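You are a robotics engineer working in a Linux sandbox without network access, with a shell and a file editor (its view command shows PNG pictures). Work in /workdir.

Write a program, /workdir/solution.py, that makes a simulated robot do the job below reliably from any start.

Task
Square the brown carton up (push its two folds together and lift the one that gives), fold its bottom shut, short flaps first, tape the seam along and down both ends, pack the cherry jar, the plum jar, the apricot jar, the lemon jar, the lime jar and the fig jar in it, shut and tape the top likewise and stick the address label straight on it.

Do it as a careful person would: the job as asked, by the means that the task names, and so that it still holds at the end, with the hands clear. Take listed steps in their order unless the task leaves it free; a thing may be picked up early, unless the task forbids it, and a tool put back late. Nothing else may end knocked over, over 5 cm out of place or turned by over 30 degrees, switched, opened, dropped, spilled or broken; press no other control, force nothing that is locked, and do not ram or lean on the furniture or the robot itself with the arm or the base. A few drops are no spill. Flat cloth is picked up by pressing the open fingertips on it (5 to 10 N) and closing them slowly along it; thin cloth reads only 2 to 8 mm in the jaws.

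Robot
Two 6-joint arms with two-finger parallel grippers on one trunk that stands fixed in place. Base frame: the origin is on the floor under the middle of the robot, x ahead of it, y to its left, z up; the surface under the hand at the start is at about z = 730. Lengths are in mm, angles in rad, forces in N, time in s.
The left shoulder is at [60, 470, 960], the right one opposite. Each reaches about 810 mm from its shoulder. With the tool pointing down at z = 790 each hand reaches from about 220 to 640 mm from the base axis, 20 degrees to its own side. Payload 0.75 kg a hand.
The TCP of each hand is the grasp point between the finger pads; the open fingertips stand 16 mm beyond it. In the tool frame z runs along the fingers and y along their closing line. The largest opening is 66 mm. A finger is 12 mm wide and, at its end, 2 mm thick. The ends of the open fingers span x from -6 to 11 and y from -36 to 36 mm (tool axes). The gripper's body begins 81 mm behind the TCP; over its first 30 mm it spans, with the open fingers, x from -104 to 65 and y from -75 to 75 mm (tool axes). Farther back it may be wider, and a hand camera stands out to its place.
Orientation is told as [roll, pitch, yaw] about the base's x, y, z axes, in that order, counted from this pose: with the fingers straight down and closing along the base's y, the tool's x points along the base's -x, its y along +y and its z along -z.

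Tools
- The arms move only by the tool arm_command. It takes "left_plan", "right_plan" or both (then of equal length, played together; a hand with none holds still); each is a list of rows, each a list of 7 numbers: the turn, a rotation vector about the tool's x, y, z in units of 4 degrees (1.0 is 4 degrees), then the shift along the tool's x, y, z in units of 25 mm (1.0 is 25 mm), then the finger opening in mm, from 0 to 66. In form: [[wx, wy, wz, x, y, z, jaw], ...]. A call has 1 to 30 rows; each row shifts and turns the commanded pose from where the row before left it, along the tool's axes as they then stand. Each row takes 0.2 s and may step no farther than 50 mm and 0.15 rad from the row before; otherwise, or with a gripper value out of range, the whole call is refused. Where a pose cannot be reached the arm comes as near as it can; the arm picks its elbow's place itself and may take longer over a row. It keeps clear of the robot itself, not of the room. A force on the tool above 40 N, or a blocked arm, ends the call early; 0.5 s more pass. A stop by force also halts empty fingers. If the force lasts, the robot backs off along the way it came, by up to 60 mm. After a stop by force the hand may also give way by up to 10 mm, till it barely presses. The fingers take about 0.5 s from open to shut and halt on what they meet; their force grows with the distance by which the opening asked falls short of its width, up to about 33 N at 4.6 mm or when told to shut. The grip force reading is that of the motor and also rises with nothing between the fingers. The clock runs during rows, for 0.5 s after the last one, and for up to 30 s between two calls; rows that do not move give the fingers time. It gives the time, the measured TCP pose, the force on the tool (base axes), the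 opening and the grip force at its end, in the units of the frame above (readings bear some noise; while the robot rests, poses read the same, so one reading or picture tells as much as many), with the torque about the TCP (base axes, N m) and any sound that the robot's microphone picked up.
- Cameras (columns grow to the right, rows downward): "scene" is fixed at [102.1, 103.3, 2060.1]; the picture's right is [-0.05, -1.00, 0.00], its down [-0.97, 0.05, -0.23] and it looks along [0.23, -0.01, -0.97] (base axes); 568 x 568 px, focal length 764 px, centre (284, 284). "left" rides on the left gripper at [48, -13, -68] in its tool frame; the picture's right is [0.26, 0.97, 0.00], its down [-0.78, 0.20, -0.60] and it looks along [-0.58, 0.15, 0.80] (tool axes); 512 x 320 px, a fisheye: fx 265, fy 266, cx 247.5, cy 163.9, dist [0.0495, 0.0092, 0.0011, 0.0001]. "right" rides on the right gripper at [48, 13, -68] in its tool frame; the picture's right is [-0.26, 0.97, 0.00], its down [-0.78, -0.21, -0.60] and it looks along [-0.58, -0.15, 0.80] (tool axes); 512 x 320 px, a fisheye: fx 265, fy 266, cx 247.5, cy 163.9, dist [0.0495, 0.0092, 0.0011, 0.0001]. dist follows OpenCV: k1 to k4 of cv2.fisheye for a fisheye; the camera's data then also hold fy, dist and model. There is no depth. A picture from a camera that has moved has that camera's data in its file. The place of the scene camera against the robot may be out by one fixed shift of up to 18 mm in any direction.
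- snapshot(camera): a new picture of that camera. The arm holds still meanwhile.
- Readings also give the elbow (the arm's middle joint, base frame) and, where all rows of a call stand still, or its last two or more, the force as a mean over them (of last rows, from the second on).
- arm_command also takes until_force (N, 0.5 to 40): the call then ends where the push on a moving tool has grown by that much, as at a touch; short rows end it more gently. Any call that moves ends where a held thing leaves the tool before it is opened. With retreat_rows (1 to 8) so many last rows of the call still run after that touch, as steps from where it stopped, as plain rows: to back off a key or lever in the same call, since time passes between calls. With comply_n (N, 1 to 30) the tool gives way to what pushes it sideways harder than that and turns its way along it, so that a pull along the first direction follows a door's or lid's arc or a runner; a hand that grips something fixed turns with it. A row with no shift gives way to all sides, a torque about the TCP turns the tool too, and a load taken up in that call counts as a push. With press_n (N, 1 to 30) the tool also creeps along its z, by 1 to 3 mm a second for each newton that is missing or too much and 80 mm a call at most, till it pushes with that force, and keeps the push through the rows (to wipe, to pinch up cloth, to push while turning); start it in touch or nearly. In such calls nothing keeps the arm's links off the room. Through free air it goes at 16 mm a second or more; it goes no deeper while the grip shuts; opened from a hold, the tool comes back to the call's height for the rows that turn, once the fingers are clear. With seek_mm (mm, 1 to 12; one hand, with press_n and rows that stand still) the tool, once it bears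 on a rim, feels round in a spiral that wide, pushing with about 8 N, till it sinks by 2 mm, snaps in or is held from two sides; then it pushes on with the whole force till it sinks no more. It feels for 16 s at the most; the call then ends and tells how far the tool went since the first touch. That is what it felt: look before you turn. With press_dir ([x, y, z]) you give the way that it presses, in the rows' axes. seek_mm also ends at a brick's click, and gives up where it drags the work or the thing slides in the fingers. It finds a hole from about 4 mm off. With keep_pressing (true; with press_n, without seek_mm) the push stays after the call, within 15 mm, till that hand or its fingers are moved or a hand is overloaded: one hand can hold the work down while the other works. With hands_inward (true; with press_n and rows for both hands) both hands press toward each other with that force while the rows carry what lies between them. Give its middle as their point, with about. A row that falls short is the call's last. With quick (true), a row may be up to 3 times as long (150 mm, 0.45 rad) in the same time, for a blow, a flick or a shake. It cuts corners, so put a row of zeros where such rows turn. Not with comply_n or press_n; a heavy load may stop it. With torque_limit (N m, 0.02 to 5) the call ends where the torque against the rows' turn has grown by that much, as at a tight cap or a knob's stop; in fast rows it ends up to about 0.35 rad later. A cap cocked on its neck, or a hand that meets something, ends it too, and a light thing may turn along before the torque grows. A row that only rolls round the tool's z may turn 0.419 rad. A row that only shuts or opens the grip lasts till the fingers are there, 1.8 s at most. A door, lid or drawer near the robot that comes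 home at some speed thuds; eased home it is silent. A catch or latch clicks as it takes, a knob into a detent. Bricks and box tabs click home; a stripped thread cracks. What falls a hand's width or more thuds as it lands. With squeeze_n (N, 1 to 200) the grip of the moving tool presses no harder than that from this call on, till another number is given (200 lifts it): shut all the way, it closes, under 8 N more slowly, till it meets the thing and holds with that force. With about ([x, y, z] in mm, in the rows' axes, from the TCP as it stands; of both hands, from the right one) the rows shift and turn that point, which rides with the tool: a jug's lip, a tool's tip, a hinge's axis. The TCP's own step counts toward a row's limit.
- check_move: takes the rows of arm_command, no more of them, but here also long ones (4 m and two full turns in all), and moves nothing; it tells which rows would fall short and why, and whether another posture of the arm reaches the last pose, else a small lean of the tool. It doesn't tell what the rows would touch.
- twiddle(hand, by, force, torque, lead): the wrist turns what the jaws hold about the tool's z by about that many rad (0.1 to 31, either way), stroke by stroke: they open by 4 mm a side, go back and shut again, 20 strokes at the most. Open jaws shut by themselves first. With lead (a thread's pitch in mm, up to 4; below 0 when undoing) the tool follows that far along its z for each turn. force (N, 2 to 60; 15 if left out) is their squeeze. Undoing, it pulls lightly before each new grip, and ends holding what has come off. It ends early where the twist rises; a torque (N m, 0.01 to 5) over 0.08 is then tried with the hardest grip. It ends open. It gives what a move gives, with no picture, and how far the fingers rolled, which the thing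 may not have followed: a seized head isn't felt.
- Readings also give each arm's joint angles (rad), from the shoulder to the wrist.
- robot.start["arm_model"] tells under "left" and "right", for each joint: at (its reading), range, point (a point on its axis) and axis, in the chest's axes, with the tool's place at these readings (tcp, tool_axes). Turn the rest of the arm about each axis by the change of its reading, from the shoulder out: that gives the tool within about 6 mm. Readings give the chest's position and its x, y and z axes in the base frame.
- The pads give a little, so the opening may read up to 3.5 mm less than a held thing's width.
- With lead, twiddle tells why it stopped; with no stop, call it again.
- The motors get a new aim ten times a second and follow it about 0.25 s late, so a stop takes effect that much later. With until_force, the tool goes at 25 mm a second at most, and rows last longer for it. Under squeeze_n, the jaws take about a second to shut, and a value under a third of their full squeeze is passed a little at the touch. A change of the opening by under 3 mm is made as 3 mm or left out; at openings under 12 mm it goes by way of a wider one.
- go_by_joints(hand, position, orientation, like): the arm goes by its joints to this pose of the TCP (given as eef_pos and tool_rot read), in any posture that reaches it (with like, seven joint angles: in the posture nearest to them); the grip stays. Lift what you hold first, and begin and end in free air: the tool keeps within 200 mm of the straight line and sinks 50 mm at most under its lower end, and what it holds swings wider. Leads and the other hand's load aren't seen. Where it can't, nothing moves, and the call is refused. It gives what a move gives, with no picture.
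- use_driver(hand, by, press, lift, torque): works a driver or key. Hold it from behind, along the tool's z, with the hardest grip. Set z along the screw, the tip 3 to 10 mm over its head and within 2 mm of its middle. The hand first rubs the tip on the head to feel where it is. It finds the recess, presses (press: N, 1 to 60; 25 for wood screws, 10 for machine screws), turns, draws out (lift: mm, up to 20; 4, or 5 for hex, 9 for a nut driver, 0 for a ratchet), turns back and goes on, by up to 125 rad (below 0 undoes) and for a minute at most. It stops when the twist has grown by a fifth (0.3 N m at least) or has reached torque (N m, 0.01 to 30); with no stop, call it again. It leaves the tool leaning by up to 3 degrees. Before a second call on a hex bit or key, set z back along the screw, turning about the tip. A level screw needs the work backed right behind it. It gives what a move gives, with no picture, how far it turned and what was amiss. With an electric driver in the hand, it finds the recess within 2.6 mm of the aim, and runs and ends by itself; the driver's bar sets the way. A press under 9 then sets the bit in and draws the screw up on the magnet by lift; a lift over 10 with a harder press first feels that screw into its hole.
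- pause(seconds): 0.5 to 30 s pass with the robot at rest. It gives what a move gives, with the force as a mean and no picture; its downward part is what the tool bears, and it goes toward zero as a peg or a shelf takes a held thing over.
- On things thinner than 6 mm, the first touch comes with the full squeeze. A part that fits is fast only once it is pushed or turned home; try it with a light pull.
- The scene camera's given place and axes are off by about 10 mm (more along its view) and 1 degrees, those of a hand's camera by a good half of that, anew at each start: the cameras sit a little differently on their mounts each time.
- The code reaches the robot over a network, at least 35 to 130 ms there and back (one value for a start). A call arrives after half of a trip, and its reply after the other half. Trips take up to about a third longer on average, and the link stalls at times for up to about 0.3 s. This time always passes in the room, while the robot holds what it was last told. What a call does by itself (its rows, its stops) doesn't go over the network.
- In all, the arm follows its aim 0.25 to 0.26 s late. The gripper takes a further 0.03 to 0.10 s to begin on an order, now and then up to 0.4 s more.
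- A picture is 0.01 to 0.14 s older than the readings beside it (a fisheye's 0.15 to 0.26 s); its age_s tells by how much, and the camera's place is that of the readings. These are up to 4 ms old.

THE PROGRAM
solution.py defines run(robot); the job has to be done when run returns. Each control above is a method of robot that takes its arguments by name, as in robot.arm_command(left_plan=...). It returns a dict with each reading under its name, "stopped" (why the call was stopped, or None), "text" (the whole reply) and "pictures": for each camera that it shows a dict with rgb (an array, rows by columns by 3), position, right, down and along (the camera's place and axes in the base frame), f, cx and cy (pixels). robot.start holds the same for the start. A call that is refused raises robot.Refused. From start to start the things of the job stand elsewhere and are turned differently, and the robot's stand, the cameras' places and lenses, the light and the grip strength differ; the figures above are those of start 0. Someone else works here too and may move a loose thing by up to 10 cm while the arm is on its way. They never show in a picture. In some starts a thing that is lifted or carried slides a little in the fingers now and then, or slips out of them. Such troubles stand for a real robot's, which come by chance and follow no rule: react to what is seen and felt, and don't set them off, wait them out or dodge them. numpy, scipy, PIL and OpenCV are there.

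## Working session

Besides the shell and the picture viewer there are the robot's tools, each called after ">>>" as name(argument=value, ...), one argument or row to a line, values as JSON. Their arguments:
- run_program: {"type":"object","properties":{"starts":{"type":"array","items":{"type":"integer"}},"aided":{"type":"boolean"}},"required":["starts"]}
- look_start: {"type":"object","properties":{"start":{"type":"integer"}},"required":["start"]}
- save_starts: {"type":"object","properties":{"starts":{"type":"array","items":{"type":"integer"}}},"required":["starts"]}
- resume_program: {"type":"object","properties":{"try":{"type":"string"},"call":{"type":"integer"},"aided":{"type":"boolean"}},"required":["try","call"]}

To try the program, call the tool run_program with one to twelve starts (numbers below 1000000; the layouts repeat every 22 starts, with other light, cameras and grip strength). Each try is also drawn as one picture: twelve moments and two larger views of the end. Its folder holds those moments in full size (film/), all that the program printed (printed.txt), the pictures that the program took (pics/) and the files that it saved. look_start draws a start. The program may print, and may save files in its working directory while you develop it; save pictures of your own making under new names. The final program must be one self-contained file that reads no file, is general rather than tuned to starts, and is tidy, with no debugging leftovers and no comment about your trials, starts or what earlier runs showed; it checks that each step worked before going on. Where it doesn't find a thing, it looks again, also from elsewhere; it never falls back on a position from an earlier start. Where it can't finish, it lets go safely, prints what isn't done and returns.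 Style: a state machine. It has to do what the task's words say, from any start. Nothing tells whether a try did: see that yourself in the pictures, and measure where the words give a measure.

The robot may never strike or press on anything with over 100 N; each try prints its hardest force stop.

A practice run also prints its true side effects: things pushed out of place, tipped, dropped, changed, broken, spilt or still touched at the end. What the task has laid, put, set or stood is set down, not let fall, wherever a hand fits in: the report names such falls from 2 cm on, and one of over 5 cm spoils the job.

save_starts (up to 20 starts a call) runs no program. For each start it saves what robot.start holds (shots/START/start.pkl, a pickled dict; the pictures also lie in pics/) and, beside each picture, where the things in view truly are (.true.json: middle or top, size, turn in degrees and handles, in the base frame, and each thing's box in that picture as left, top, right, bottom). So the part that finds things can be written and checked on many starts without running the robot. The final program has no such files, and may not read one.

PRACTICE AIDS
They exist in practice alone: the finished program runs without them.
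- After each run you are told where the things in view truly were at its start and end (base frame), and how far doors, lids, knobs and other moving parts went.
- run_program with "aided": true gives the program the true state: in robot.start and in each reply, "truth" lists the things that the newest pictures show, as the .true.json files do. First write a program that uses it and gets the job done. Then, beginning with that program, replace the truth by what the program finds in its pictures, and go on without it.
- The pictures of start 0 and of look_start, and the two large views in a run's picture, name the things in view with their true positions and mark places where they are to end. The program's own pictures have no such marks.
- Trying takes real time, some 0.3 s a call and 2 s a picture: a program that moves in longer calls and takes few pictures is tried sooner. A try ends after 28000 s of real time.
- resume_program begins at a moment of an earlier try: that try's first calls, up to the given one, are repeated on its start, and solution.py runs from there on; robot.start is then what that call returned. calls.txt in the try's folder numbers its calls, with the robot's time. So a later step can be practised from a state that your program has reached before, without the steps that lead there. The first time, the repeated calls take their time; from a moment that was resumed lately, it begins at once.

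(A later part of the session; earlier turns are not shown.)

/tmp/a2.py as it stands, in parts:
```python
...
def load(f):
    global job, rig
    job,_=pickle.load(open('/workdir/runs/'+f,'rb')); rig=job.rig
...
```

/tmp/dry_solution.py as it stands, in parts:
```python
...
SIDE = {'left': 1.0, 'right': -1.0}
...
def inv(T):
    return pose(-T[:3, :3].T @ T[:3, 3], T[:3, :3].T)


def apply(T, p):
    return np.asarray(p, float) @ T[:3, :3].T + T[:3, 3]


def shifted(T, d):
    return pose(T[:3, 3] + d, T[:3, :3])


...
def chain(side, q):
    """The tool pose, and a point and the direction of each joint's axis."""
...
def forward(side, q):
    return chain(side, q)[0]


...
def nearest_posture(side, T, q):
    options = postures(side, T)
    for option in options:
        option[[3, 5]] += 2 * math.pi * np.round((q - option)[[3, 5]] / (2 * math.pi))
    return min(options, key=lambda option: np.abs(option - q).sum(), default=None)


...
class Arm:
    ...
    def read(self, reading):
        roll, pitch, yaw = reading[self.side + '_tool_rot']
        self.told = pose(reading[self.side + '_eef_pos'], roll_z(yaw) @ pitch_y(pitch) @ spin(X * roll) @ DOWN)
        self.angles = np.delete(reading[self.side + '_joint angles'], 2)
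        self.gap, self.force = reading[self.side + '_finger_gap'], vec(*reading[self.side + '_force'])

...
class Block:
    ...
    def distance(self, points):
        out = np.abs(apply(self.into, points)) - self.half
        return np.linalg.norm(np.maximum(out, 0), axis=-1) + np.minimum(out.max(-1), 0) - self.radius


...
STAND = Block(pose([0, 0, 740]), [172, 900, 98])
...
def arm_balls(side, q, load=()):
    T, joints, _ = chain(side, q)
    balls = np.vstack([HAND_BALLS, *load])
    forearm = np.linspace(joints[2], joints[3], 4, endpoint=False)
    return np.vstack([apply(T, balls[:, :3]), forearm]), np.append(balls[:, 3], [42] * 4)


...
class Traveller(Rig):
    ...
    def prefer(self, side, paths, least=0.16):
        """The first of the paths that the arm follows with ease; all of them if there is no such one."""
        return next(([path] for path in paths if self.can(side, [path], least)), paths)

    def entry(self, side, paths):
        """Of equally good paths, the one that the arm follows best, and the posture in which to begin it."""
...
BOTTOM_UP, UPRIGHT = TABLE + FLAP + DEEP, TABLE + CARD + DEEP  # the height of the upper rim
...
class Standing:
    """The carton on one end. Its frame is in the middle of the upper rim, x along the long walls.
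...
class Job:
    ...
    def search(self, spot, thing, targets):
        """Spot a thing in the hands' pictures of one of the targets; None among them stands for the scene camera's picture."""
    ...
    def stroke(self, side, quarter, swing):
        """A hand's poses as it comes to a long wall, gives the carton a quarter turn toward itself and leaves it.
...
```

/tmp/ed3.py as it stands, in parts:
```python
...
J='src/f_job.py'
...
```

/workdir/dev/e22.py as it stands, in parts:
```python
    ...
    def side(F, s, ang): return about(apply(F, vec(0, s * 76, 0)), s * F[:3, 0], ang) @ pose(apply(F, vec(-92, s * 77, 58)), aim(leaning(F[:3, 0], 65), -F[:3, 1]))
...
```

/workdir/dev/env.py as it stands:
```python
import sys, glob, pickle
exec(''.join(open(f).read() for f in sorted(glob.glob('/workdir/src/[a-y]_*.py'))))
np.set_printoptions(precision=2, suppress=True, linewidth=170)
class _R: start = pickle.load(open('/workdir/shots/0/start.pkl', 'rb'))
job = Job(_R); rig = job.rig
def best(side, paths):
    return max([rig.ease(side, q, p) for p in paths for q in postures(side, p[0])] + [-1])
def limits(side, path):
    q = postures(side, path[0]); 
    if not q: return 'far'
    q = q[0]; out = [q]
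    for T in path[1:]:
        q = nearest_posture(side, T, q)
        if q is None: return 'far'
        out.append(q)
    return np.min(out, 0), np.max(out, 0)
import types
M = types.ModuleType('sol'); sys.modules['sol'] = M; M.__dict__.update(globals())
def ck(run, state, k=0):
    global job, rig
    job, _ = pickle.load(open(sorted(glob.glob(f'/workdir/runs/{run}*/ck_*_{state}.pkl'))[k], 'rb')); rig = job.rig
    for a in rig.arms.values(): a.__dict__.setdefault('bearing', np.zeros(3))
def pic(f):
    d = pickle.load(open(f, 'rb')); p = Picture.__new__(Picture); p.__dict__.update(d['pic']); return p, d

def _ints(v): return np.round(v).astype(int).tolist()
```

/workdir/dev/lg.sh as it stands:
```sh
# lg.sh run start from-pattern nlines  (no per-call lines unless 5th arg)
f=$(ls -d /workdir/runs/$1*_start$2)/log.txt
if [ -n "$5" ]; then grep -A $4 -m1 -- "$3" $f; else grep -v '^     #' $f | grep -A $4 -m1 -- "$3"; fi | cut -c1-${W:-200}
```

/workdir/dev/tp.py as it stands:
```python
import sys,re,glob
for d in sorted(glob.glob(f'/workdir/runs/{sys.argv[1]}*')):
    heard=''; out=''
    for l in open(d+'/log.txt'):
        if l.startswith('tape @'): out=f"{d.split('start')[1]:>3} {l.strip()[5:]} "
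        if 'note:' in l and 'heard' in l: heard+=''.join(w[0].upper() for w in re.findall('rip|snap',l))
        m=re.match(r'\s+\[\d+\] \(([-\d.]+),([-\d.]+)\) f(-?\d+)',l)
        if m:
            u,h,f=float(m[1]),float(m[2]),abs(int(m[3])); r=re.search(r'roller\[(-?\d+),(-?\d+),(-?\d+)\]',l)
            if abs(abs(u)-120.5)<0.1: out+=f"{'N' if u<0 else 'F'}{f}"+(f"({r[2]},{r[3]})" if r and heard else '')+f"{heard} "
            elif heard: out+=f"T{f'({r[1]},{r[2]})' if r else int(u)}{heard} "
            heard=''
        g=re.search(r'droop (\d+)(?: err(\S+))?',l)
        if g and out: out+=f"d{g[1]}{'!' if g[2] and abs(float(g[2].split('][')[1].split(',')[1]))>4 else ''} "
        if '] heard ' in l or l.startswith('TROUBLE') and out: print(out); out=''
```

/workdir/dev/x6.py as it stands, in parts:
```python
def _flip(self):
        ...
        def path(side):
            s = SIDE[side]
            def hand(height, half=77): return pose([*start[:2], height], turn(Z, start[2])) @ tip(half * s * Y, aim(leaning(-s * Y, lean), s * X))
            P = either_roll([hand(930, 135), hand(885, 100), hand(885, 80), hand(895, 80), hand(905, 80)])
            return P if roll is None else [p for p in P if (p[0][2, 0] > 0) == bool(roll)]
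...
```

View /workdir/runs/101_start84/film.png

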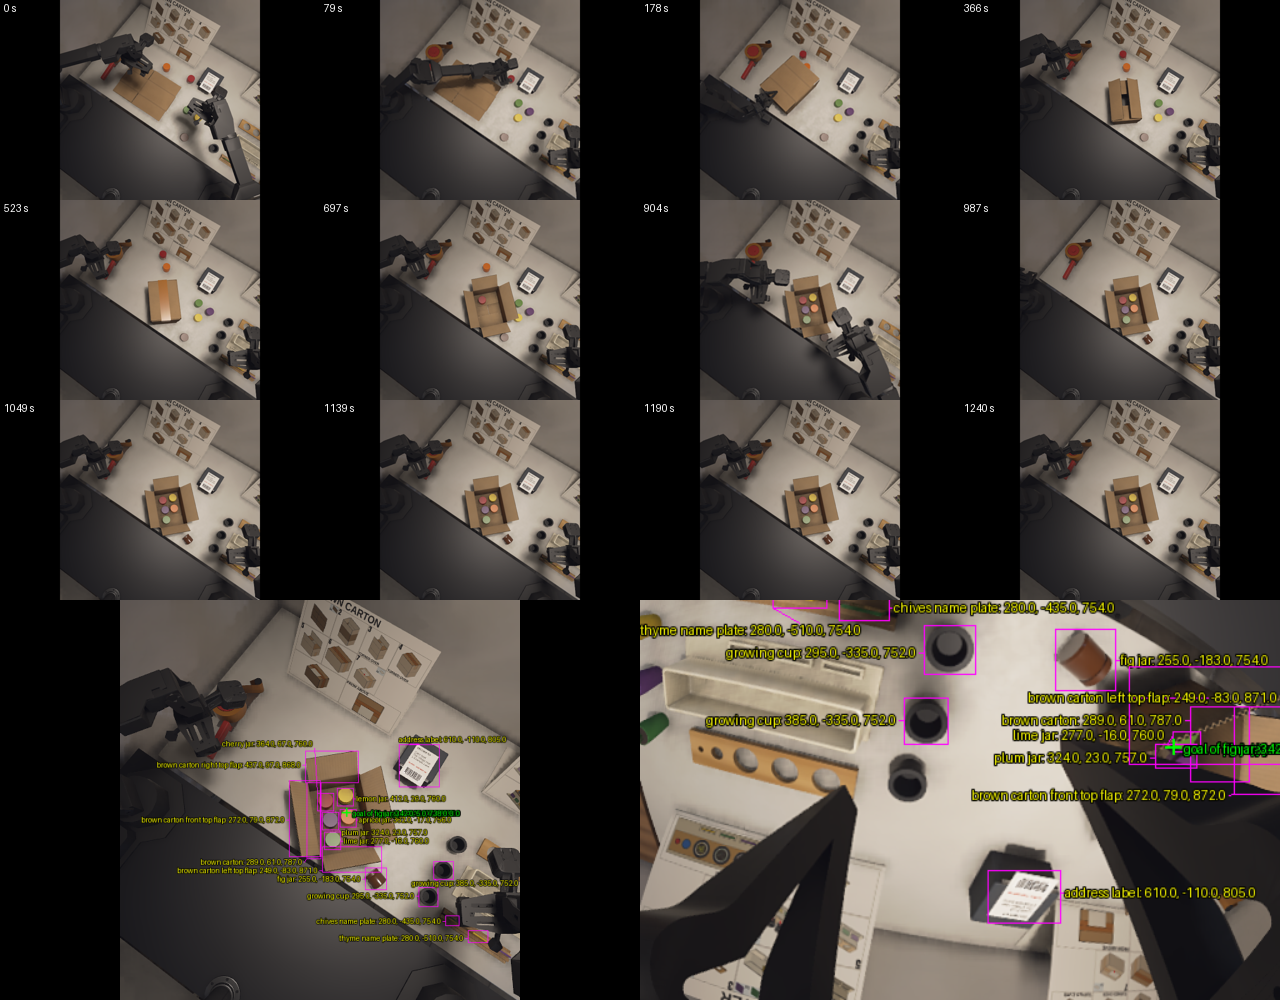

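```bash
cd /workdir; cat > /tmp/j1.py <<'EOF'
import sys, glob, re, pickle
sys.path.insert(0, '/workdir/dev')
from env import *
for d in sorted(glob.glob('runs/101_*') + glob.glob('runs/100_*')):
    L = open(d + '/log.txt').read().split('\n'); state = None
    for i, l in enumerate(L):
        if re.match(r'^[a-z_]+ @', l): state = l.split()[0]
        if ' at jar ' in l and state == 'pack':
            nxt = next(x for x in L[i + 1:] if ' lifted ' in x or '] at ' in x)
            f = lambda s: np.array(eval(re.search(r'S(\[.*?\])', s)[1]))
            n = int(re.search(r'#(\d+)', L[i - 1])[1])
            ps = [p for p in glob.glob(d + '/p_*.pkl') if int(p.split('_')[-2]) < n]; p = max(ps, key=lambda p: int(p.split('_')[-2]))
            P = pickle.load(open(p, 'rb')); side = P['pic']['camera']
            if side == 'scene': continue
            T = forward(side, P['q'][side]); jar = apply(shifted(T, -25 * Z), [0, 0, 40]); v = f(l)
            C = Standing(*v, rim=UPRIGHT); loc = apply(inv(C.T), jar); zz = C.T[:3, :3].T @ T[:3, 2]
            ch = f(nxt) - f(l)
            if np.abs(ch).max() > 0 or 'lifted' not in nxt or abs(loc[1]) < 165 and abs(loc[0]) < 190:
                print(d[5:], n, side[0], 'jar uv', _ints(loc[:2]), 'lean uv', np.round(zz[:2], 2), 'change', ch.tolist(), 'SLIP' if 'lifted' not in nxt else nxt.split(' g')[1][:2])
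EOF
sed -i 's/from env import \*/from env import *\nfrom env import _ints/' /tmp/j1.py; timeout 200 python3 /tmp/j1.py
```

```text
100_start44 460 r jar uv [-137, -189] lean uv [-0.1  -0.03] change [0, 0, 0, 0, 0, 0, -3, 0] 47
100_start44 484 r jar uv [-160, -113] lean uv [-0.02  0.47] change [0, 0, 0, 0, 0, 0, 0, 0] 46
100_start44 506 r jar uv [-227, -115] lean uv [-0.1   0.01] change [0, 0, 1, 0, 0, 0, 0, 0] 47
100_start44 547 l jar uv [229, -97] lean uv [-0.1  -0.46] change [0, 1, 0, 0, 0, 0, 0, 0] 46
100_start44 570 l jar uv [283, -40] lean uv [ 0.13 -0.22] change [-1, -1, 0, 0, 0, 0, 0, 0] 46
100_start44 619 r jar uv [-69, -216] lean uv [-0.24  0.07] change [0, 0, 0, 0, 0, 0, -2, 0] 46
100_start45 426 r jar uv [-107, -159] lean uv [-0.25  0.39] change [0, 0, 0, 0, 0, 0, -1, 0] 46
100_start45 448 r jar uv [-179, -218] lean uv [-0.1   0.03] change [0, 1, 0, 0, 0, 0, -1, 0] 46
100_start45 489 r jar uv [-236, -154] lean uv [-0.11 -0.  ] change [1, 0, 0, 0, 0, 0, 0, 1] 46
100_start45 515 r jar uv [-1, -368] lean uv [ 0.09 -0.23] change [-1, 0, 0, 0, 0, 0, 0, 0] 46
100_start45 539 r jar uv [-77, -243] lean uv [-0.23  0.06] change [-1, 1, 0, 0, 0, 0, -1, 0] 46
100_start47 435 r jar uv [-210, -89] lean uv [-0.01  0.1 ] change [-1, 0, 0, 0, 0, 0, 0, 0] 46
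100_start47 459 r jar uv [-146, -135] lean uv [-0.01  0.24] change [0, 0, 0, 0, 0, 0, 0, 0] 47
100_start47 484 l jar uv [293, -58] lean uv [ 0.01 -0.24] change [0, 1, 0, 0, 0, 0, 0, 0] 47
100_start47 536 r jar uv [-77, -196] lean uv [-0.22  0.11] change [0, 0, -1, 0, 0, 0, -1, 0] 46
100_start51 457 l jar uv [281, -28] lean uv [ 0.   -0.24] change [0, 0, 0, 0, 0, 1, 0, 0] 47
100_start51 480 r jar uv [-94, -208] lean uv [-0.24  0.07] change [0, 0, 0, 0, 0, 0, -1, 0] 47
100_start51 508 r jar uv [-55, -314] lean uv [0.21 0.11] change [-1, 1, 0, 0, 0, 1, 0, 0] 47
100_start56 426 r jar uv [-204, -95] lean uv [-0.01  0.11] change [0, 1, 0, 0, 0, 0, 0, 1] 47
100_start56 451 r jar uv [-165, -160] lean uv [-0.1   0.02] change [0, 0, 0, 0, 0, 0, 0, 1] 47
100_start56 500 r jar uv [-41, -193] lean uv [-0.13  0.21] change [0, 0, 0, 0, 0, 0, -1, 0] 47
100_start56 522 l jar uv [258, -49] lean uv [-0.06 -0.23] change [0, 0, 0, 0, 0, 0, 0, 1] 46
100_start56 544 r jar uv [1, -327] lean uv [0.21 0.13] change [-1, 1, 0, 0, 0, -1, 0, 0] 47
100_start61 417 r jar uv [-13, -209] lean uv [-0.1   0.02] change [-1, -1, -1, 0, 0, 0, 0, 0] 47
100_start61 445 r jar uv [-30, -334] lean uv [0.01 0.1 ] change [-1, 1, 0, 0, 0, -1, 0, 0] 47
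100_start61 469 r jar uv [-158, -87] lean uv [0.57 0.35] change [0, 0, 0, 0, 0, 0, 0, 0] 46
100_start61 497 r jar uv [-157, -201] lean uv [-0.24 -0.03] change [0, 0, 0, 0, 0, 0, 6, 0] 47
100_start61 535 r jar uv [-237, -91] lean uv [-0.13  0.2 ] change [0, 0, 0, 0, 0, 0, 0, 1] 46
100_start61 559 l jar uv [229, -89] lean uv [-0.12 -0.46] change [0, 0, 0, 0, 0, 0, 0, 1] 45
100_start61 583 l jar uv [246, -15] lean uv [-0.12 -0.21] change [0, 0, 0, 0, 0, 0, 0, 1] 47
100_start61 608 r jar uv [-114, -233] lean uv [-0.24  0.06] change [0, 0, 0, 0, 0, 0, -1, 0] 46
100_start63 490 r jar uv [-165, -126] lean uv [0.09 0.06] change [0, 1, 1, 0, 0, 0, 0, 2] 47
100_start63 549 r jar uv [91, -24] lean uv [0.58 0.11] change [0, 0, 0, 0, 0, 0, 0, 0] 46
100_start63 598 r jar uv [-92, -222] lean uv [-0.23  0.05] change [0, 0, 0, 0, 0, 0, 1, 0] 46
100_start63 625 l jar uv [317, -31] lean uv [ 0.02 -0.23] change [0, -1, 0, 0, 0, 0, 0, 0] 46
100_start64 585 r jar uv [-176, -181] lean uv [-0.11 -0.01] change [0, 0, 0, 0, 0, 0, 0, 2] 47
100_start64 661 l jar uv [233, -83] lean uv [-0.11 -0.46] change [0, 0, 0, 0, 0, 0, 0, 2] 47
100_start64 681 l jar uv [278, -27] lean uv [ 0.17 -0.17] change [0, 0, 0, 0, 0, 0, 0, 2] 46
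100_start64 708 r jar uv [-207, -102] lean uv [-0.08  0.23] change [0, 1, 0, 0, 0, 0, 0, 2] 46
101_start66 484 r jar uv [-136, -177] lean uv [-0.05  0.09] change [0, 0, -1, 0, 0, 0, -2, 0] 46
101_start66 507 r jar uv [-160, -110] lean uv [0.   0.47] change [0, 0, 0, 0, 0, 0, 0, -1] 47
101_start66 559 r jar uv [30, -213] lean uv [0.21 0.12] change [0, 0, 1, 0, 0, 0, 0, 0] 46
101_start66 611 l jar uv [273, -53] lean uv [ 0.12 -0.22] change [-1, 0, 0, 0, 0, 0, 0, 0] 45
101_start66 663 r jar uv [-67, -212] lean uv [-0.23  0.05] change [0, 0, 0, 0, 0, 0, -1, 0] 46
101_start69 455 r jar uv [-142, -132] lean uv [-0.01  0.24] change [0, 0, 0, 0, 0, 0, 0, -1] 47
101_start69 510 r jar uv [-4, -189] lean uv [0.03 0.1 ] change [0, 0, 0, 1, 0, 0, -2, 0] 47
101_start69 536 r jar uv [-83, -192] lean uv [-0.23  0.07] change [-1, 0, 0, 0, 0, 0, -2, 3] 47
101_start70 435 r jar uv [28, -92] lean uv [0.39 0.05] change [0, 0, -1, 0, 0, 0, 0, 1] 46
101_start70 456 r jar uv [-116, -258] lean uv [-0.1   0.02] change [-1, 0, 0, 0, 0, 0, 1, 0] 46
101_start70 484 r jar uv [-51, -195] lean uv [-0.07  0.07] change [0, 0, 0, 0, 0, 0, 1, 0] 46
101_start70 507 r jar uv [-228, -130] lean uv [-0.22  0.12] change [1, 0, 0, 0, 0, 0, 0, 2] 47
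101_start70 542 r jar uv [-341, -154] lean uv [ 0.21 -0.01] change [1, 0, 0, 0, 0, 0, 0, 2] 47
101_start75 558 l jar uv [280, -32] lean uv [-0.06 -0.24] change [-1, 0, 0, 0, 0, 0, 0, 0] 46
101_start75 584 r jar uv [-189, -127] lean uv [-0.08  0.23] change [0, 0, 0, 0, 0, 0, 0, 0] 47
101_start77 414 r jar uv [-184, -153] lean uv [-0.1   0.05] change [1, 0, 0, 0, 0, 0, 0, 1] 47
101_start77 487 r jar uv [-82, -208] lean uv [-0.22  0.1 ] change [0, 0, 0, 0, 0, 0, -1, 0] 47
101_start77 584 l jar uv [310, -8] lean uv [ 0.03 -0.24] change [0, 0, 0, 0, 0, 1, 0, 0] 46
101_start79 448 r jar uv [-191, -98] lean uv [-0.01  0.1 ] change [0, 1, 1, 0, 0, 0, 0, -1] 47
101_start79 475 r jar uv [-124, -135] lean uv [-0.14  0.45] change [0, 1, 0, 0, 0, 0, -1, 0] 46
101_start79 511 r jar uv [-108, -179] lean uv [-0.05  0.09] change [0, 0, 0, 0, 0, 0, -1, 0] 47
101_start79 537 r jar uv [41, -227] lean uv [ 0.22 -0.11] change [-1, 0, 0, 0, 2, 0, 0, 0] 46
101_start79 615 r jar uv [-43, -202] lean uv [-0.14  0.2 ] change [0, 0, 0, 0, 0, 0, -1, 0] 47
101_start80 531 r jar uv [-54, -192] lean uv [-0.2   0.11] change [0, 1, 0, 0, 0, 0, -2, 0] 46
101_start80 557 r jar uv [-182, -150] lean uv [-0.13  0.21] change [1, 1, 0, 0, 0, 0, 0, 1] 47
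101_start80 579 l jar uv [234, -76] lean uv [-0.05 -0.23] change [0, 1, 0, 0, 0, 0, 0, 0] 46
101_start82 445 r jar uv [-210, -95] lean uv [-0.01  0.1 ] change [0, 1, 0, 0, 0, 0, 0, 1] SLIP
101_start82 473 r jar uv [-231, -104] lean uv [-0.11  0.02] change [0, 0, 1, 0, 0, 0, 0, 1] SLIP
101_start82 499 r jar uv [-230, -131] lean uv [-0.11  0.02] change [1, 0, 0, 0, 0, 0, 0, 1] 46
101_start82 550 r jar uv [-51, -225] lean uv [-0.11  0.02] change [0, 0, 0, 0, 0, 0, -2, 0] 46
101_start82 576 r jar uv [-153, -222] lean uv [-0.23  0.06] change [0, 0, 0, 0, 0, 0, -2, 0] 47
101_start82 629 r jar uv [-153, -152] lean uv [-0.08  0.23] change [0, 0, 0, 0, 0, 0, 0, 0] 47
101_start84 471 l jar uv [269, -50] lean uv [ 0.05 -0.09] change [1, -1, 0, 0, 0, 0, 0, 1] 47
101_start84 508 r jar uv [-281, -136] lean uv [ 0.21 -0.02] change [0, 0, -1, 0, 0, 0, -3, 0] 46
101_start84 530 r jar uv [-164, -169] lean uv [-0.17  0.17] change [0, 0, -1, 0, 0, 0, -3, 0] 46
101_start84 566 r jar uv [-191, -156] lean uv [ 0.2  -0.03] change [0, 0, 0, 0, 0, 0, -3, 0] 47
101_start84 593 r jar uv [-176, -55] lean uv [0.23 0.41] change [0, 0, 0, 0, 0, 0, 1, 1] 46
101_start84 615 r jar uv [-225, -88] lean uv [-0.    0.24] change [0, 0, 0, 0, 0, 0, 0, 2] 48
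101_start86 425 l jar uv [293, -11] lean uv [ 0.08 -0.07] change [0, 0, 0, 0, 0, 0, 0, 1] 47
101_start86 448 r jar uv [-105, -139] lean uv [-0.07  0.67] change [-1, 0, 0, 0, 0, 0, -1, 0] 46
101_start86 469 r jar uv [-87, -215] lean uv [-0.1   0.02] change [-1, 0, 0, 0, 0, 0, -1, 0] 46
101_start86 543 l jar uv [232, -76] lean uv [-0.11 -0.46] change [-1, 0, 0, 0, 0, 0, 0, 1] 47
101_start86 564 l jar uv [279, -21] lean uv [ 0.18 -0.17] change [0, -1, 0, 0, 0, 0, 0, 1] 46
101_start86 587 r jar uv [-208, -107] lean uv [-0.07  0.23] change [-1, 0, 0, 0, 0, 0, 0, 1] 46
```

```bash
cd /workdir; cat dev/env.py; cat > /tmp/k1.py <<'EOF'
import sys, glob, re, pickle
sys.path.insert(0, '/workdir/dev')
from env import *
from env import _ints
for f in sorted(glob.glob('runs/10[01]_*/ck_*_flip.pkl')) + sorted(glob.glob('runs/101_start87/ck_*_recover.pkl'))[:2]:
    job, st = pickle.load(open(f, 'rb')); g = job.rig; out = []
    if st == 'recover':
        a = g['left']; T, J, _ = chain('left', a.angles); print(f, 'read tcp', _ints(T[:3, 3]), 'wrist', _ints(J[3]), 'elbow', _ints(J[2]), 'q', a.angles, 'x', T[:3, 0], 'y', T[:3, 1]); continue
    for side in SIDE:
        paths = [job.stroke(side, 0, swing) for swing in (0, 5, -5, 10, 15)]
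        ch = g.prefer(side, paths, 0.07); q, path = g.entry(side, ch); k = [p is path for p in paths].index(True)
        q = nearest_posture(side, path[1], q); T, J, _ = chain(side, q - g[side].offset); pts, rad = arm_balls(side, q - g[side].offset)
        out.append(f"{side[0]} sw{k} ease {g.best(side, path):.2f} wrist {_ints(J[3])} tcpz {T[2,3]:.0f} room {(STAND.distance(pts) - rad).min():.0f}@{(STAND.distance(pts) - rad).argmin()}")
    print(f[5:22], _ints(job.carton.values[:3]), *out)
EOF
timeout 200 python3 /tmp/k1.py
```

```text
import sys, glob, pickle
exec(''.join(open(f).read() for f in sorted(glob.glob('/workdir/src/[a-y]_*.py'))))
np.set_printoptions(precision=2, suppress=True, linewidth=170)
class _R: start = pickle.load(open('/workdir/shots/0/start.pkl', 'rb'))
job = Job(_R); rig = job.rig
def best(side, paths):
    return max([rig.ease(side, q, p) for p in paths for q in postures(side, p[0])] + [-1])
def limits(side, path):
    q = postures(side, path[0]); 
    if not q: return 'far'
    q = q[0]; out = [q]
    for T in path[1:]:
        q = nearest_posture(side, T, q)
        if q is None: return 'far'
        out.append(q)
    return np.min(out, 0), np.max(out, 0)
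import types
M = types.ModuleType('sol'); sys.modules['sol'] = M; M.__dict__.update(globals())
def ck(run, state, k=0):
    global job, rig
    job, _ = pickle.load(open(sorted(glob.glob(f'/workdir/runs/{run}*/ck_*_{state}.pkl'))[k], 'rb')); rig = job.rig
    for a in rig.arms.values(): a.__dict__.setdefault('bearing', np.zeros(3))
def pic(f):
    d = pickle.load(open(f, 'rb')); p = Picture.__new__(Picture); p.__dict__.update(d['pic']); return p, d

def _ints(v): return np.round(v).astype(int).tolist()
100_start44/ck_37 [346, 46, 40] l sw2 ease 0.10 wrist [164, 301, 883] tcpz 884 room -0@10 r sw1 ease 0.13 wrist [529, -193, 880] tcpz 867 room 208@11
100_start45/ck_33 [337, 47, 38] l sw2 ease 0.10 wrist [165, 311, 883] tcpz 888 room 0@10 r sw0 ease 0.13 wrist [542, -211, 882] tcpz 894 room 211@11
100_start47/ck_34 [341, 41, 37] l sw2 ease 0.09 wrist [168, 305, 882] tcpz 876 room -1@10 r sw0 ease 0.15 wrist [534, -208, 884] tcpz 889 room 214@11
100_start51/ck_32 [342, 46, 39] l sw2 ease 0.10 wrist [168, 311, 883] tcpz 877 room 0@10 r sw0 ease 0.09 wrist [538, -189, 881] tcpz 877 room 201@11
100_start56/ck_34 [345, 45, 38] l sw2 ease 0.09 wrist [169, 305, 882] tcpz 888 room -1@10 r sw0 ease 0.09 wrist [541, -194, 879] tcpz 872 room 201@11
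100_start61/ck_33 [341, 47, 38] l sw2 ease 0.10 wrist [168, 309, 883] tcpz 880 room -0@10 r sw0 ease 0.11 wrist [541, -199, 882] tcpz 887 room 206@11
100_start62/ck_33 [344, 48, 41] l sw2 ease 0.10 wrist [157, 301, 883] tcpz 879 room -0@10 r sw1 ease 0.10 wrist [529, -175, 881] tcpz 864 room 199@11
100_start62/ck_34 [344, 48, 41] l sw2 ease 0.10 wrist [157, 301, 883] tcpz 879 room -0@10 r sw1 ease 0.10 wrist [529, -175, 881] tcpz 864 room 199@11
100_start62/ck_35 [344, 48, 41] l sw2 ease 0.10 wrist [158, 302, 883] tcpz 879 room -0@10 r sw1 ease 0.10 wrist [528, -175, 881] tcpz 864 room 200@11
100_start62/ck_36 [344, 48, 41] l sw2 ease 0.10 wrist [157, 302, 883] tcpz 879 room -0@10 r sw1 ease 0.10 wrist [528, -175, 881] tcpz 864 room 200@11
100_start63/ck_40 [345, 42, 38] l sw2 ease 0.10 wrist [172, 307, 883] tcpz 887 room -0@10 r sw0 ease 0.11 wrist [537, -198, 879] tcpz 872 room 206@11
100_start64/ck_45 [338, 49, 39] l sw2 ease 0.10 wrist [160, 305, 884] tcpz 896 room 0@10 r sw0 ease 0.09 wrist [543, -197, 880] tcpz 879 room 202@11
101_start66/ck_39 [344, 40, 37] l sw2 ease 0.10 wrist [175, 304, 883] tcpz 884 room 0@10 r sw0 ease 0.14 wrist [529, -198, 880] tcpz 868 room 211@11
101_start69/ck_34 [343, 44, 36] l sw2 ease 0.09 wrist [173, 310, 882] tcpz 876 room -1@10 r sw0 ease 0.15 wrist [533, -208, 884] tcpz 889 room 215@11
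101_start70/ck_31 [346, 44, 40] l sw2 ease 0.11 wrist [164, 299, 883] tcpz 879 room 1@10 r sw1 ease 0.12 wrist [537, -203, 880] tcpz 879 room 208@11
101_start75/ck_36 [351, 39, 39] l sw2 ease 0.09 wrist [172, 297, 882] tcpz 880 room -1@10 r sw1 ease 0.13 wrist [528, -197, 877] tcpz 862 room 209@11
101_start77/ck_32 [342, 44, 37] l sw2 ease 0.09 wrist [173, 310, 882] tcpz 882 room -1@10 r sw0 ease 0.12 wrist [533, -196, 879] tcpz 876 room 207@11
101_start79/ck_36 [349, 41, 39] l sw2 ease 0.09 wrist [164, 295, 882] tcpz 887 room -1@10 r sw0 ease 0.07 wrist [549, -199, 881] tcpz 878 room 199@11
101_start80/ck_39 [348, 40, 37] l sw2 ease 0.11 wrist [182, 308, 884] tcpz 884 room 1@10 r sw0 ease 0.12 wrist [539, -204, 881] tcpz 877 room 209@11
101_start82/ck_35 [341, 42, 39] l sw2 ease 0.10 wrist [161, 302, 883] tcpz 887 room -0@10 r sw0 ease 0.09 wrist [544, -201, 880] tcpz 883 room 204@11
101_start84/ck_33 [344, 45, 38] l sw2 ease 0.10 wrist [169, 308, 883] tcpz 879 room -0@10 r sw0 ease 0.09 wrist [530, -176, 881] tcpz 864 room 199@11
101_start86/ck_34 [344, 35, 37] l sw2 ease 0.11 wrist [178, 299, 884] tcpz 897 room 1@10 r sw0 ease 0.14 wrist [539, -220, 880] tcpz 879 room 216@11
101_start87/ck_41 [313, 23, 44] l sw2 ease 0.10 wrist [116, 264, 883] tcpz 889 room -0@10 r sw0 ease 0.12 wrist [530, -192, 879] tcpz 867 room 197@0
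101_start87/ck_43 [313, 23, 44] l sw2 ease 0.10 wrist [116, 264, 883] tcpz 889 room -0@10 r sw0 ease 0.12 wrist [530, -192, 879] tcpz 867 room 197@0
101_start87/ck_46 [313, 22, 44] l sw2 ease 0.10 wrist [116, 263, 883] tcpz 889 room -0@10 r sw0 ease 0.12 wrist [530, -192, 879] tcpz 867 room 197@0
101_start87/ck_48 [313, 22, 44] l sw2 ease 0.10 wrist [116, 263, 883] tcpz 889 room -0@10 r sw0 ease 0.12 wrist [530, -192, 879] tcpz 867 room 197@0
runs/101_start87/ck_423_recover.pkl read tcp [247, 119, 914] wrist [112, 267, 907] elbow [106, 293, 1205] q [ 1.32  0.44  2.61  0.48 -1.53  1.54] x [-0.74 -0.67  0.02] y [ 0.01 -0.04 -1.  ]
runs/101_start87/ck_447_recover.pkl read tcp [247, 120, 914] wrist [112, 267, 907] elbow [105, 293, 1205] q [ 1.32  0.44  2.61  0.5  -1.53  1.54] x [-0.73 -0.68  0.01] y [ 0.02 -0.03 -1.  ]
```

```bash
cd /workdir; W=200 sh dev/lg.sh 101 87 '^fold_short' 75 | grep -v "note:"
```

```text
fold_short @252
  [409] pair L e[0,-1,1] 0d F[1,0,3] g0 R e[2,-2,3] 1d F[0,0,3] g0 S[351,118,48,-6,18,-2,17,-1] t[0.0,0.0,916.97]
  [417] pair L e[-6,-13,14] 3d F[0,-8,7] g0 R e[11,6,20] 3d F[3,2,6] g0 S[350,117,46,-3,139,-2,131,-1] t[0.0,0.0,916.98]
  [420] pair L e[0,0,0] 0d F[-1,-1,-3] g0 R e[3,0,1] 0d F[2,5,-3] g0 S[348,119,45,-3,81,-2,75,-1] t[-0.0,0.0,916.98]
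  [422] pair L e[0,0,-2] 0d F[0,-1,-3] g0 R e[-1,1,2] 1d F[1,0,-3] g0 S[348,119,45,-3,81,-2,75,-1] t[-0.0,0.0,916.98]
  [429] look 259-265 [0.84] S[349,117,45,-2,82,-4,74,2] err[0.7,-2.4,0.2,0.1,1.0,-2.2,-1.5,3.2]
fold_long @265
  [442] pinched 2.6 R e[2,1,-1] 1d F[-1,-3,1] g3 S[349,118,45,-2,81,-1,75,1] t[-0.01,0.0,917.17]
  [449] held L e[4,3,10] 1d F[10,4,22] g0 R e[3,2,0] 0d F[-2,-3,0] g3 S[350,118,45,-2,99,-1,75,1] t[0.0,0.01,917.41]
  [453] 55 L e[1,1,9] 1d F[0,6,21] g0 R e[8,-3,16] 5d F[-4,-20,13] g13 S[341,123,41,3,99,0,78,25] t[-0.0,0.01,917.06]
  [478] look 279-286 [0.93] S[336,43,35,0,85,-1,85,30] err[-1.0,-1.3,1.0,-1.1,-1.4,0.1,0.0,0.0]
fold_last @286
  [489] pinched 2.4 R e[2,1,1] 0d F[-1,-6,0] g2 S[338,42,34,1,86,0,82,30] t[-0.01,0.0,917.15]
  [507] look 293-299 [0.94] S[331,43,38,-1,85,29,85,26] err[-1.5,-2.1,0.0,-0.7,-0.7,-1.4,0.0,0.0]
press_long @299
  [515] pair L e[-1,-1,-1] 1d F[1,-1,3] g0 R e[-1,2,2] 0d F[3,0,3] g0 S[332,44,38,-1,86,30,85,24] t[0.0,0.0,916.98]
  [520] pair L e[5,-4,13] 2d F[-1,2,15] g0 R e[3,3,15] 2d F[3,3,13] g0 S[337,39,38,0,90,90,90,90] t[0.0,0.0,916.98]
  [524] pair L e[0,1,-2] 0d F[4,-5,-2] g0 R e[1,1,-4] 1d F[0,2,-4] g0 S[335,42,38,0,87,50,87,50] t[0.0,0.0,916.97]
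  [525] pair L e[-2,-1,-1] 1d F[0,0,-3] g0 R e[0,0,-3] 1d F[-5,-5,-3] g0 S[335,42,38,0,87,50,87,50] t[0.0,0.0,916.97]
  [531] look 307-313 [0.95] S[333,41,38,-1,85,49,85,49] err[-2.1,-2.4,0.3,-1.3,-2.1,-1.2,0.0,0.0]
fetch_gun @313
  [545] gun [681,628,757] 9 err[-4.8,2.2,-2.0][-0.0,0.1,0.4]
  [555] at handle L e[2,3,1] 1d F[-4,-1,3] g56 S[333,41,38,-1,85,49,85,49]
  [556] pinched 22.0 L e[3,3,1] 1d F[-4,-2,4] g22 S[333,41,38,-1,85,49,85,49]
  [561] grip [123,34,131] droop 48 err[-4.5,2.9,12.0][0.0,-4.4,0.9]
aim_gun @333
  [577] grip [109,35,141] droop 54 err[-0.3,-0.1,-4.9][-0.0,0.4,-0.2]
  [577] aimed L e[0,0,-1] 0d F[0,-12,1] g22 S[327,34,40,0,85,50,87,50] t[-0.0,-0.0,916.8] roller[-150,-13,40] h95 ax[1,-5]
hold_shut @339
  [589] held L e[-1,1,1] 0d F[1,-8,-2] g22 R e[3,0,-5] 0d F[-4,-3,22] g30 S[326,36,40,0,90,90,90,88] t[0.0,0.0,916.92] roller[-152,-14,42] h95 ax[1,-5]
  [589] refit 0.93 [-8. -6.  2.  0.] L e[-1,1,1] 0d F[1,-8,-2] g22 R e[3,0,-5] 0d F[-4,-3,22] g30 S[326,36,40,0,90,90,90,88] t[0.0,0.0,916.92] roller[-152,-14,42] h95 ax[1,-5]
tape @347
  [591] (-160,40) f0 {} L e[2,1,8] 1d F[-2,12,-10] g22 R e[3,0,-5] 0d F[-3,-2,23] g30 S[326,36,40,0,90,90,90,88] t[0.0,0.0,916.92] roller[-161,-5,47] h95 ax[-1,0]
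  [593] (-129,-50) f0 {} L e[2,1,-1] 1d F[1,-12,-1] g22 R e[3,0,-5] 0d F[1,1,24] g30 S[326,36,40,0,90,90,90,88] t[0.0,0.0,916.92] roller[-128,-1,-51] h95 ax[-2,1]
  [594] grip [112,35,139] droop 53 err[-0.3,0.6,-2.2][-0.0,-0.3,0.1]
  [596] (-129,-50) f0 {} L e[4,2,-1] 1d F[2,-12,-3] g22 R e[3,0,-5] 0d F[1,2,25] g30 S[326,36,40,0,90,90,90,88] t[0.0,0.0,916.92] roller[-128,-6,-52] h95 ax[-1,0]
  [601] (-120.5,-50) f-6 {} L e[1,1,1] 1d F[-2,-5,-2] g22 R e[3,0,-5] 0d F[1,1,25] g30 S[326,36,40,0,90,90,90,88] t[0.0,0.0,916.92] roller[-119,-7,-50] h96 ax[-1,-1]
  [603] (-120.5,-50) f-9 {'rip': 1} L e[6,1,3] 1d F[-3,5,-6] g23 R e[3,0,-5] 0d F[1,1,25] g30 S[326,37,40,0,90,90,90,88] t[0.0,0.01,916.91] roller[-120,-10,-50] h94 ax[-1,-1]
  [605] (-120.5,-27) f-12 {'rip': 1} L e[7,1,2] 1d F[-6,4,-8] g23 R e[4,0,-4] 1d F[2,1,26] g30 S[329,38,40,0,90,90,90,88] t[-0.02,0.01,918.9] roller[-120,-9,-27] h95 ax[-2,-1]
  [606] (-120.5,-8) f-12 {'rip': 1} L e[7,2,2] 2d F[-5,6,-10] g23 R e[4,0,-4] 1d F[0,-1,24] g30 S[329,38,40,0,90,90,90,88] t[-0.02,0.01,919.25] roller[-117,-9,-6] h96 ax[-1,-1]
  [608] (-126,4) f0 {} L e[1,-2,-6] 1d F[1,-2,-6] g22 R e[4,0,-5] 0d F[-1,0,24] g30 S[327,36,40,0,90,90,90,88] t[0.0,0.0,916.93] roller[-129,-5,-4] h95 ax[0,0]
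  [609] (-126,16) f0 {} L e[0,-1,-1] 0d F[-1,10,-8] g22 R e[4,0,-5] 0d F[0,0,24] g30 S[327,36,40,0,90,90,90,88] t[0.0,0.0,916.93] roller[-131,-6,12] h94 ax[-1,0]
  [611] (-116,30) f0 {} L e[-2,-3,-6] 1d F[2,-12,0] g22 R e[4,0,-5] 0d F[-1,0,24] g30 S[327,36,40,0,90,90,90,88] t[0.0,0.0,916.93] roller[-123,-4,21] h92 ax[0,0]
  [612] (-95,24) f0 {} L e[-1,-2,-5] 1d F[2,-12,0] g22 R e[4,0,-5] 0d F[0,-1,24] g30 S[327,36,40,0,90,90,90,88] t[0.0,0.0,916.93] roller[-100,-4,16] h92 ax[0,0]
  [613] grip [110,34,143] droop 54 err[-0.3,0.7,-5.8][-0.0,1.0,0.1]
  [615] (-95,24) f0 {} L e[-1,0,3] 0d F[-2,10,-9] g22 R e[4,0,-5] 0d F[-1,0,25] g30 S[327,36,40,0,90,90,90,88] t[0.0,0.0,916.93] roller[-98,2,26] h92 ax[-1,1]
  [619] (-95,14.5) f0 {} L e[-4,-1,2] 1d F[2,-9,1] g22 R e[4,0,-5] 0d F[0,0,24] g30 S[327,36,40,0,90,90,90,89] t[0.0,0.0,916.93] roller[-104,1,16] h91 ax[0,1]
  [621] (-93,14.5) f0 {'rip': 1} L e[-6,-2,-2] 1d F[-1,-10,4] g22 R e[4,0,-5] 0d F[-1,-1,23] g30 S[327,36,40,0,90,90,90,90] t[0.0,0.0,916.93] roller[-109,3,11] h90 ax[-1,1]
  [622] (-70,14.5) f0 {'rip': 1} L e[-14,-6,-2] 3d F[-3,-11,6] g22 R e[4,0,-5] 0d F[0,-1,25] g30 S[327,36,40,0,90,90,90,90] t[0.0,0.0,916.93] roller[-111,6,8] h84 ax[-1,1]
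  [625] (-10,14.5) f0 {'rip': 2} L e[-3,-1,-1] 0d F[3,-8,6] g22 R e[4,0,-5] 0d F[0,0,24] g30 S[325,38,40,0,90,90,90,90] t[0.0,0.0,916.92] roller[-16,0,14] h86 ax[0,2]
  [633] (50,14.5) f0 {'rip': 1} L e[-3,-1,-1] 0d F[4,-7,8] g22 R e[4,0,-4] 0d F[3,2,24] g30 S[326,38,40,0,90,90,90,90] t[0.0,0.0,916.93] roller[48,2,14] h84 ax[-1,2]
  [636] (102,14.5) f0 {'rip': 2} L e[-1,-1,-1] 0d F[-5,3,0] g22 R e[4,0,-4] 1d F[4,2,24] g30 S[327,37,40,0,90,90,90,90] t[0.0,0.0,916.93] roller[100,3,14] h81 ax[-1,2]
  [637] (112,24) f0 {} L e[-2,2,6] 1d F[-6,4,-7] g22 R e[4,0,-4] 1d F[3,2,23] g30 S[327,37,40,0,90,90,90,90] t[0.0,0.0,916.93] roller[113,2,30] h77 ax[0,1]
  [639] (128,20) f0 {} L e[-2,3,8] 1d F[-7,3,-7] g22 R e[4,0,-4] 1d F[2,2,23] g30 S[327,37,40,0,90,90,90,90] t[0.0,0.0,916.93] roller[132,2,27] h64 ax[0,1]
  [640] (132,4) f0 {} L e[0,2,7] 2d F[-9,2,-7] g22 R e[4,0,-4] 1d F[2,2,24] g30 S[327,37,40,0,90,90,90,90] t[0.0,0.0,916.93] roller[137,2,8] h48 ax[1,1]
  [642] (128,-6) f0 {} L e[1,0,8] 2d F[-9,2,-5] g22 R e[4,0,-4] 1d F[1,1,23] g30 S[327,37,40,0,90,90,90,90] t[0.0,0.0,916.93] roller[133,-1,-5] h39 ax[1,1]
  [643] grip [112,35,143] droop 53 err[1.8,2.9,-3.9][-0.0,1.6,0.7]
  [645] (128,-6) f0 {} L e[1,1,4] 1d F[4,0,-2] g22 R e[4,0,-4] 1d F[1,0,23] g30 S[327,37,40,0,90,90,90,90] t[0.0,0.0,916.93] roller[132,-1,-7] h38 ax[0,1]
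  [649] (120.5,-7) f6 {} L e[0,-3,-8] 1d F[7,2,-6] g22 R e[4,0,-4] 1d F[1,2,23] g30 S[327,37,40,0,90,90,90,90] t[0.0,0.0,916.93] roller[121,-2,-20] h38 ax[0,1]
  [651] (120.5,-7) f9 {'rip': 1} L e[-2,-4,-6] 0d F[1,4,-5] g23 R e[4,0,-4] 1d F[1,0,24] g30 S[327,37,40,0,90,90,90,90] t[0.0,0.0,916.94] roller[122,-1,-20] h39 ax[1,1]
  [653] (120.5,-28) f12 {} L e[-2,-5,-1] 1d F[6,5,-2] g24 R e[4,0,-4] 1d F[1,0,23] g30 S[327,36,40,0,90,90,90,90] t[0.0,0.0,916.93] roller[123,0,-37] h40 ax[1,0]
  [654] (120.5,-28) f15 {'rip': 1} L e[-3,-6,-3] 1d F[0,5,-5] g25 R e[4,0,-4] 1d F[1,1,23] g30 S[327,36,40,0,90,90,90,90] t[0.0,0.0,916.93] roller[125,8,-43] h41 ax[3,1]
  [656] (120.5,-50) f15 {} L e[-3,-6,-1] 0d F[6,5,-2] g25 R e[4,0,-4] 1d F[1,0,23] g30 S[327,36,40,0,90,90,90,90] t[0.0,0.0,916.93] roller[124,8,-61] h40 ax[3,1]
  [658] (120.5,-50) f18 {} L e[-7,-8,-5] 2d F[-2,6,-4] g26 R e[4,0,-4] 1d F[1,1,23] g30 S[320,32,42,0,90,90,90,90] t[0.0,0.0,916.93] roller[126,6,-63] h40 ax[5,2]
  [660] (120.5,-50) f21 {} L e[-7,-10,-3] 1d F[-1,7,-4] g26 R e[4,0,-4] 1d F[1,0,23] g30 S[319,31,42,0,90,90,90,90] t[0.0,0.0,916.94] roller[128,7,-63] h40 ax[6,2]
  [663] (120.5,-50) f15 {'snap': 1} L e[-7,-10,-3] 3d F[13,3,-4] g26 R e[4,-1,-4] 1d F[0,0,24] g30 S[314,24,44,0,90,90,90,90] t[0.0,0.0,916.93] roller[135,4,-57] h59 ax[6,3]
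```

```bash
cd /workdir; python3 dev/tp.py 101 2>&1 | cut -c1-260
```

```text
 66 @338 d45 N6(-1,-48)R N9(-2,-33)R N9(-2,-14)R d47 T(-92,-4)R T(-74,-2)R T(-8,-2)RR T(55,1)RR T(119,1)R d48 F6(2,-5)R F9(0,-24)R F9(-2,-48)R F9(-1,-51)S 
 69 @288 d38 N6(0,-52)R N9(-5,-33)R N9(-6,-14)R d45 T(-94,0)R T(-73,0)R T(-34,-2)RR T(52,-3)RRR T(116,-4)RR d46 F6(-7,-9)R F9(-9,-36)R F9(-8,-57)R F9(-10,-55)S 
 69 @689 d39 N6(0,-46)R N9(-5,-30)R N9(-5,-12)R d49 T(-93,0)R T(-13,1)RR T(54,5)RR T(103,4)RR d49 F6(5,-21)R F9(-1,-37)R F9(-1,-59)R F9(0,-56)SRS 
 70 @259 d52 N6(-3,-54)R N9(-5,-32)R N9(-4,-13)R d53 T(-92,-3)R T(-73,-2)R T(-32,-2)RR T(51,0)RRR T(118,2)RR d53 F6(1,-13)R F9(-3,-33)R F9(-3,-54)R F9(-1,-54)S 
 70 @692 d53 N6(0,-50)R N9(-3,-30)R N9(-3,-9)R d53 T(-93,-1)R T(-72,0)R T(-35,1)RR T(54,6)RRR T(116,5)R d51 F6(-5,-16)R F9(-8,-36)R F9(-8,-56)R F9(-6,-57)SRS 
 75 @307 d43 N6(0,-50)R N9(-4,-31)R N9(-9,-11)R d49 T(-93,-2)R T(-73,-1)R T(-33,-5)RR T(54,-6)RRRR T(118,-6)RR d50 F6(0,-11)R F9(0,-32)R F9(-2,-54)R F9(-1,-54)S 
 75 @765 d40 N6(0,-48)R N9(-4,-30)R N9(-7,-12)R d45 T(-93,0)R T(-72,0)R T(-8,-1)RR T(54,0)RR T(114,-2)RR d45 F6(-5,-11)R F9(-6,-30)R F9(-7,-54)R F9(-6,-56)SRS 
 77 @265 d39 N6(-6,-50)R N9(-7,-29)R N9(-8,-12)R d41 T(-96,-7)R T(-76,-6)R T(-39,-9)R T(52,-6)RRR T(111,-9)RR d41 F6(-6,-8)R F9(-8,-28)R F9(-5,-52)R F9(-8,-54)S 
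 77 @707 d40 N6(-3,-48)R N9(-6,-28)R N9(-6,-10)R d42 T(-76,-2)R T(-35,-3)RR T(45,-7)RRR T(99,-9)RR d43 F6(-2,-9)R F9(-3,-30)R F9(-5,-49)R F9(-5,-55)SRSRS 
 79 @300 d37 N6(2,-53)R N9(-1,-31)R N9(-3,-12)R d40 T(-97,1)R T(-77,2)R T(-33,1)RR T(51,2)RRR T(112,0)RR d39 F6(-4,-11)R F9(-5,-31)R F9(-5,-53)R F9(-3,-54)S 
 79 @742 d39 N6(0,-47)R N9(-2,-28)R N9(-2,-10)R d43 T(-96,3)R T(-75,4)R T(-12,4)RR T(47,5)RR T(97,1)RR d44 F6(4,-12)R F9(4,-27)R F9(3,-51)R F9(3,-53)SRSRS 
 80 @335 d51 N6(3,-59)R N9(-1,-33)R N9(-1,-11)R d52 T(-96,3)R T(-76,3)R T(-29,2)RR T(50,5)RRR T(103,2)RR d51 F6(-1,-10)R F9(-5,-25)R F9(-5,-48)R F9(-5,-51)S 
 80 @753 d52 N6(-1,-47)R N9(1,-30)R N9(2,-14)R d53 T(-76,5)R T(-10,7)RR T(51,10)RR T(113,9)RR d52 F6(5,-15)R F9(2,-38)R F9(2,-57)R F9(0,-57)SRS 
 82 @297 d51 N6(-4,-53)R N9(-7,-29)R N9(-7,-11)R d51 T(-92,-7)R T(-73,-5)R T(-34,-4)RR T(49,4)RRR T(113,5)RR d49 F6(1,-10)R F9(1,-31)R F9(0,-52)R F9(1,-54)S 
 82 @758 d47 N6(-1,-49)R N9(-3,-30)R N9(-5,-12)R d51 T(-93,0)R T(-36,1)R T(49,9)RRR T(98,2)RR d50 F6(-1,4)R F9 
 82 @849 T(-157,-1)S d42 N6(-3,-44)R N9(-5,-24)R N9(-4,-5)R d45 T(-93,4)R T(-71,4)R T(-10,3)RR T(50,7)RR T(101,2)RR d44 F6(-1,-12)R F9(-2,-36)R F9(-3,-57)R F9(-1,-57)SRS 
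 84 @276 d44 N6(-4,-47)R N9(-7,-28)R N9(-8,-9)R d49 T(-100,-3)R T(-78,-2)R T(-12,-5)RR T(49,1)RR T(114,0)RR d48 F6(0,-5)R F9(-2,-25)R F9(-3,-47)R F9(-4,-51)S 
 86 @281 d43 N6(0,-52)R N9(-3,-32)R N9(-3,-13)R d45 T(-96,-3)R T(-76,-1)R T(-32,-4)RR T(50,-4)RRR T(121,-4)RR d46 F6(-2,-10)R F9(-5,-26)R F9(-5,-49)R F9(-5,-55)S 
 86 @718 d43 N6(-1,-46)R N9(-2,-32)R N9(-3,-14)R d45 T(-95,-1)R T(-75,-1)R T(-35,-2)RR T(50,-1)RRRR T(103,-4)RR d45 F6(-5,-14)R F9(-8,-30)R F9(-8,-53)R F9(-7,-56)SRS 
 87 @347 d53 N6 N9(-10,-50)R N12(-9,-27)R N12(-9,-6)R d54 T(-109,3)R T(-16,0)RR T(48,2)RR T(100,3)RR d53 F6 F9(-1,-20)R F12 F15(8,-43)R F15 F18 F21 F15(4,-57)S 
```

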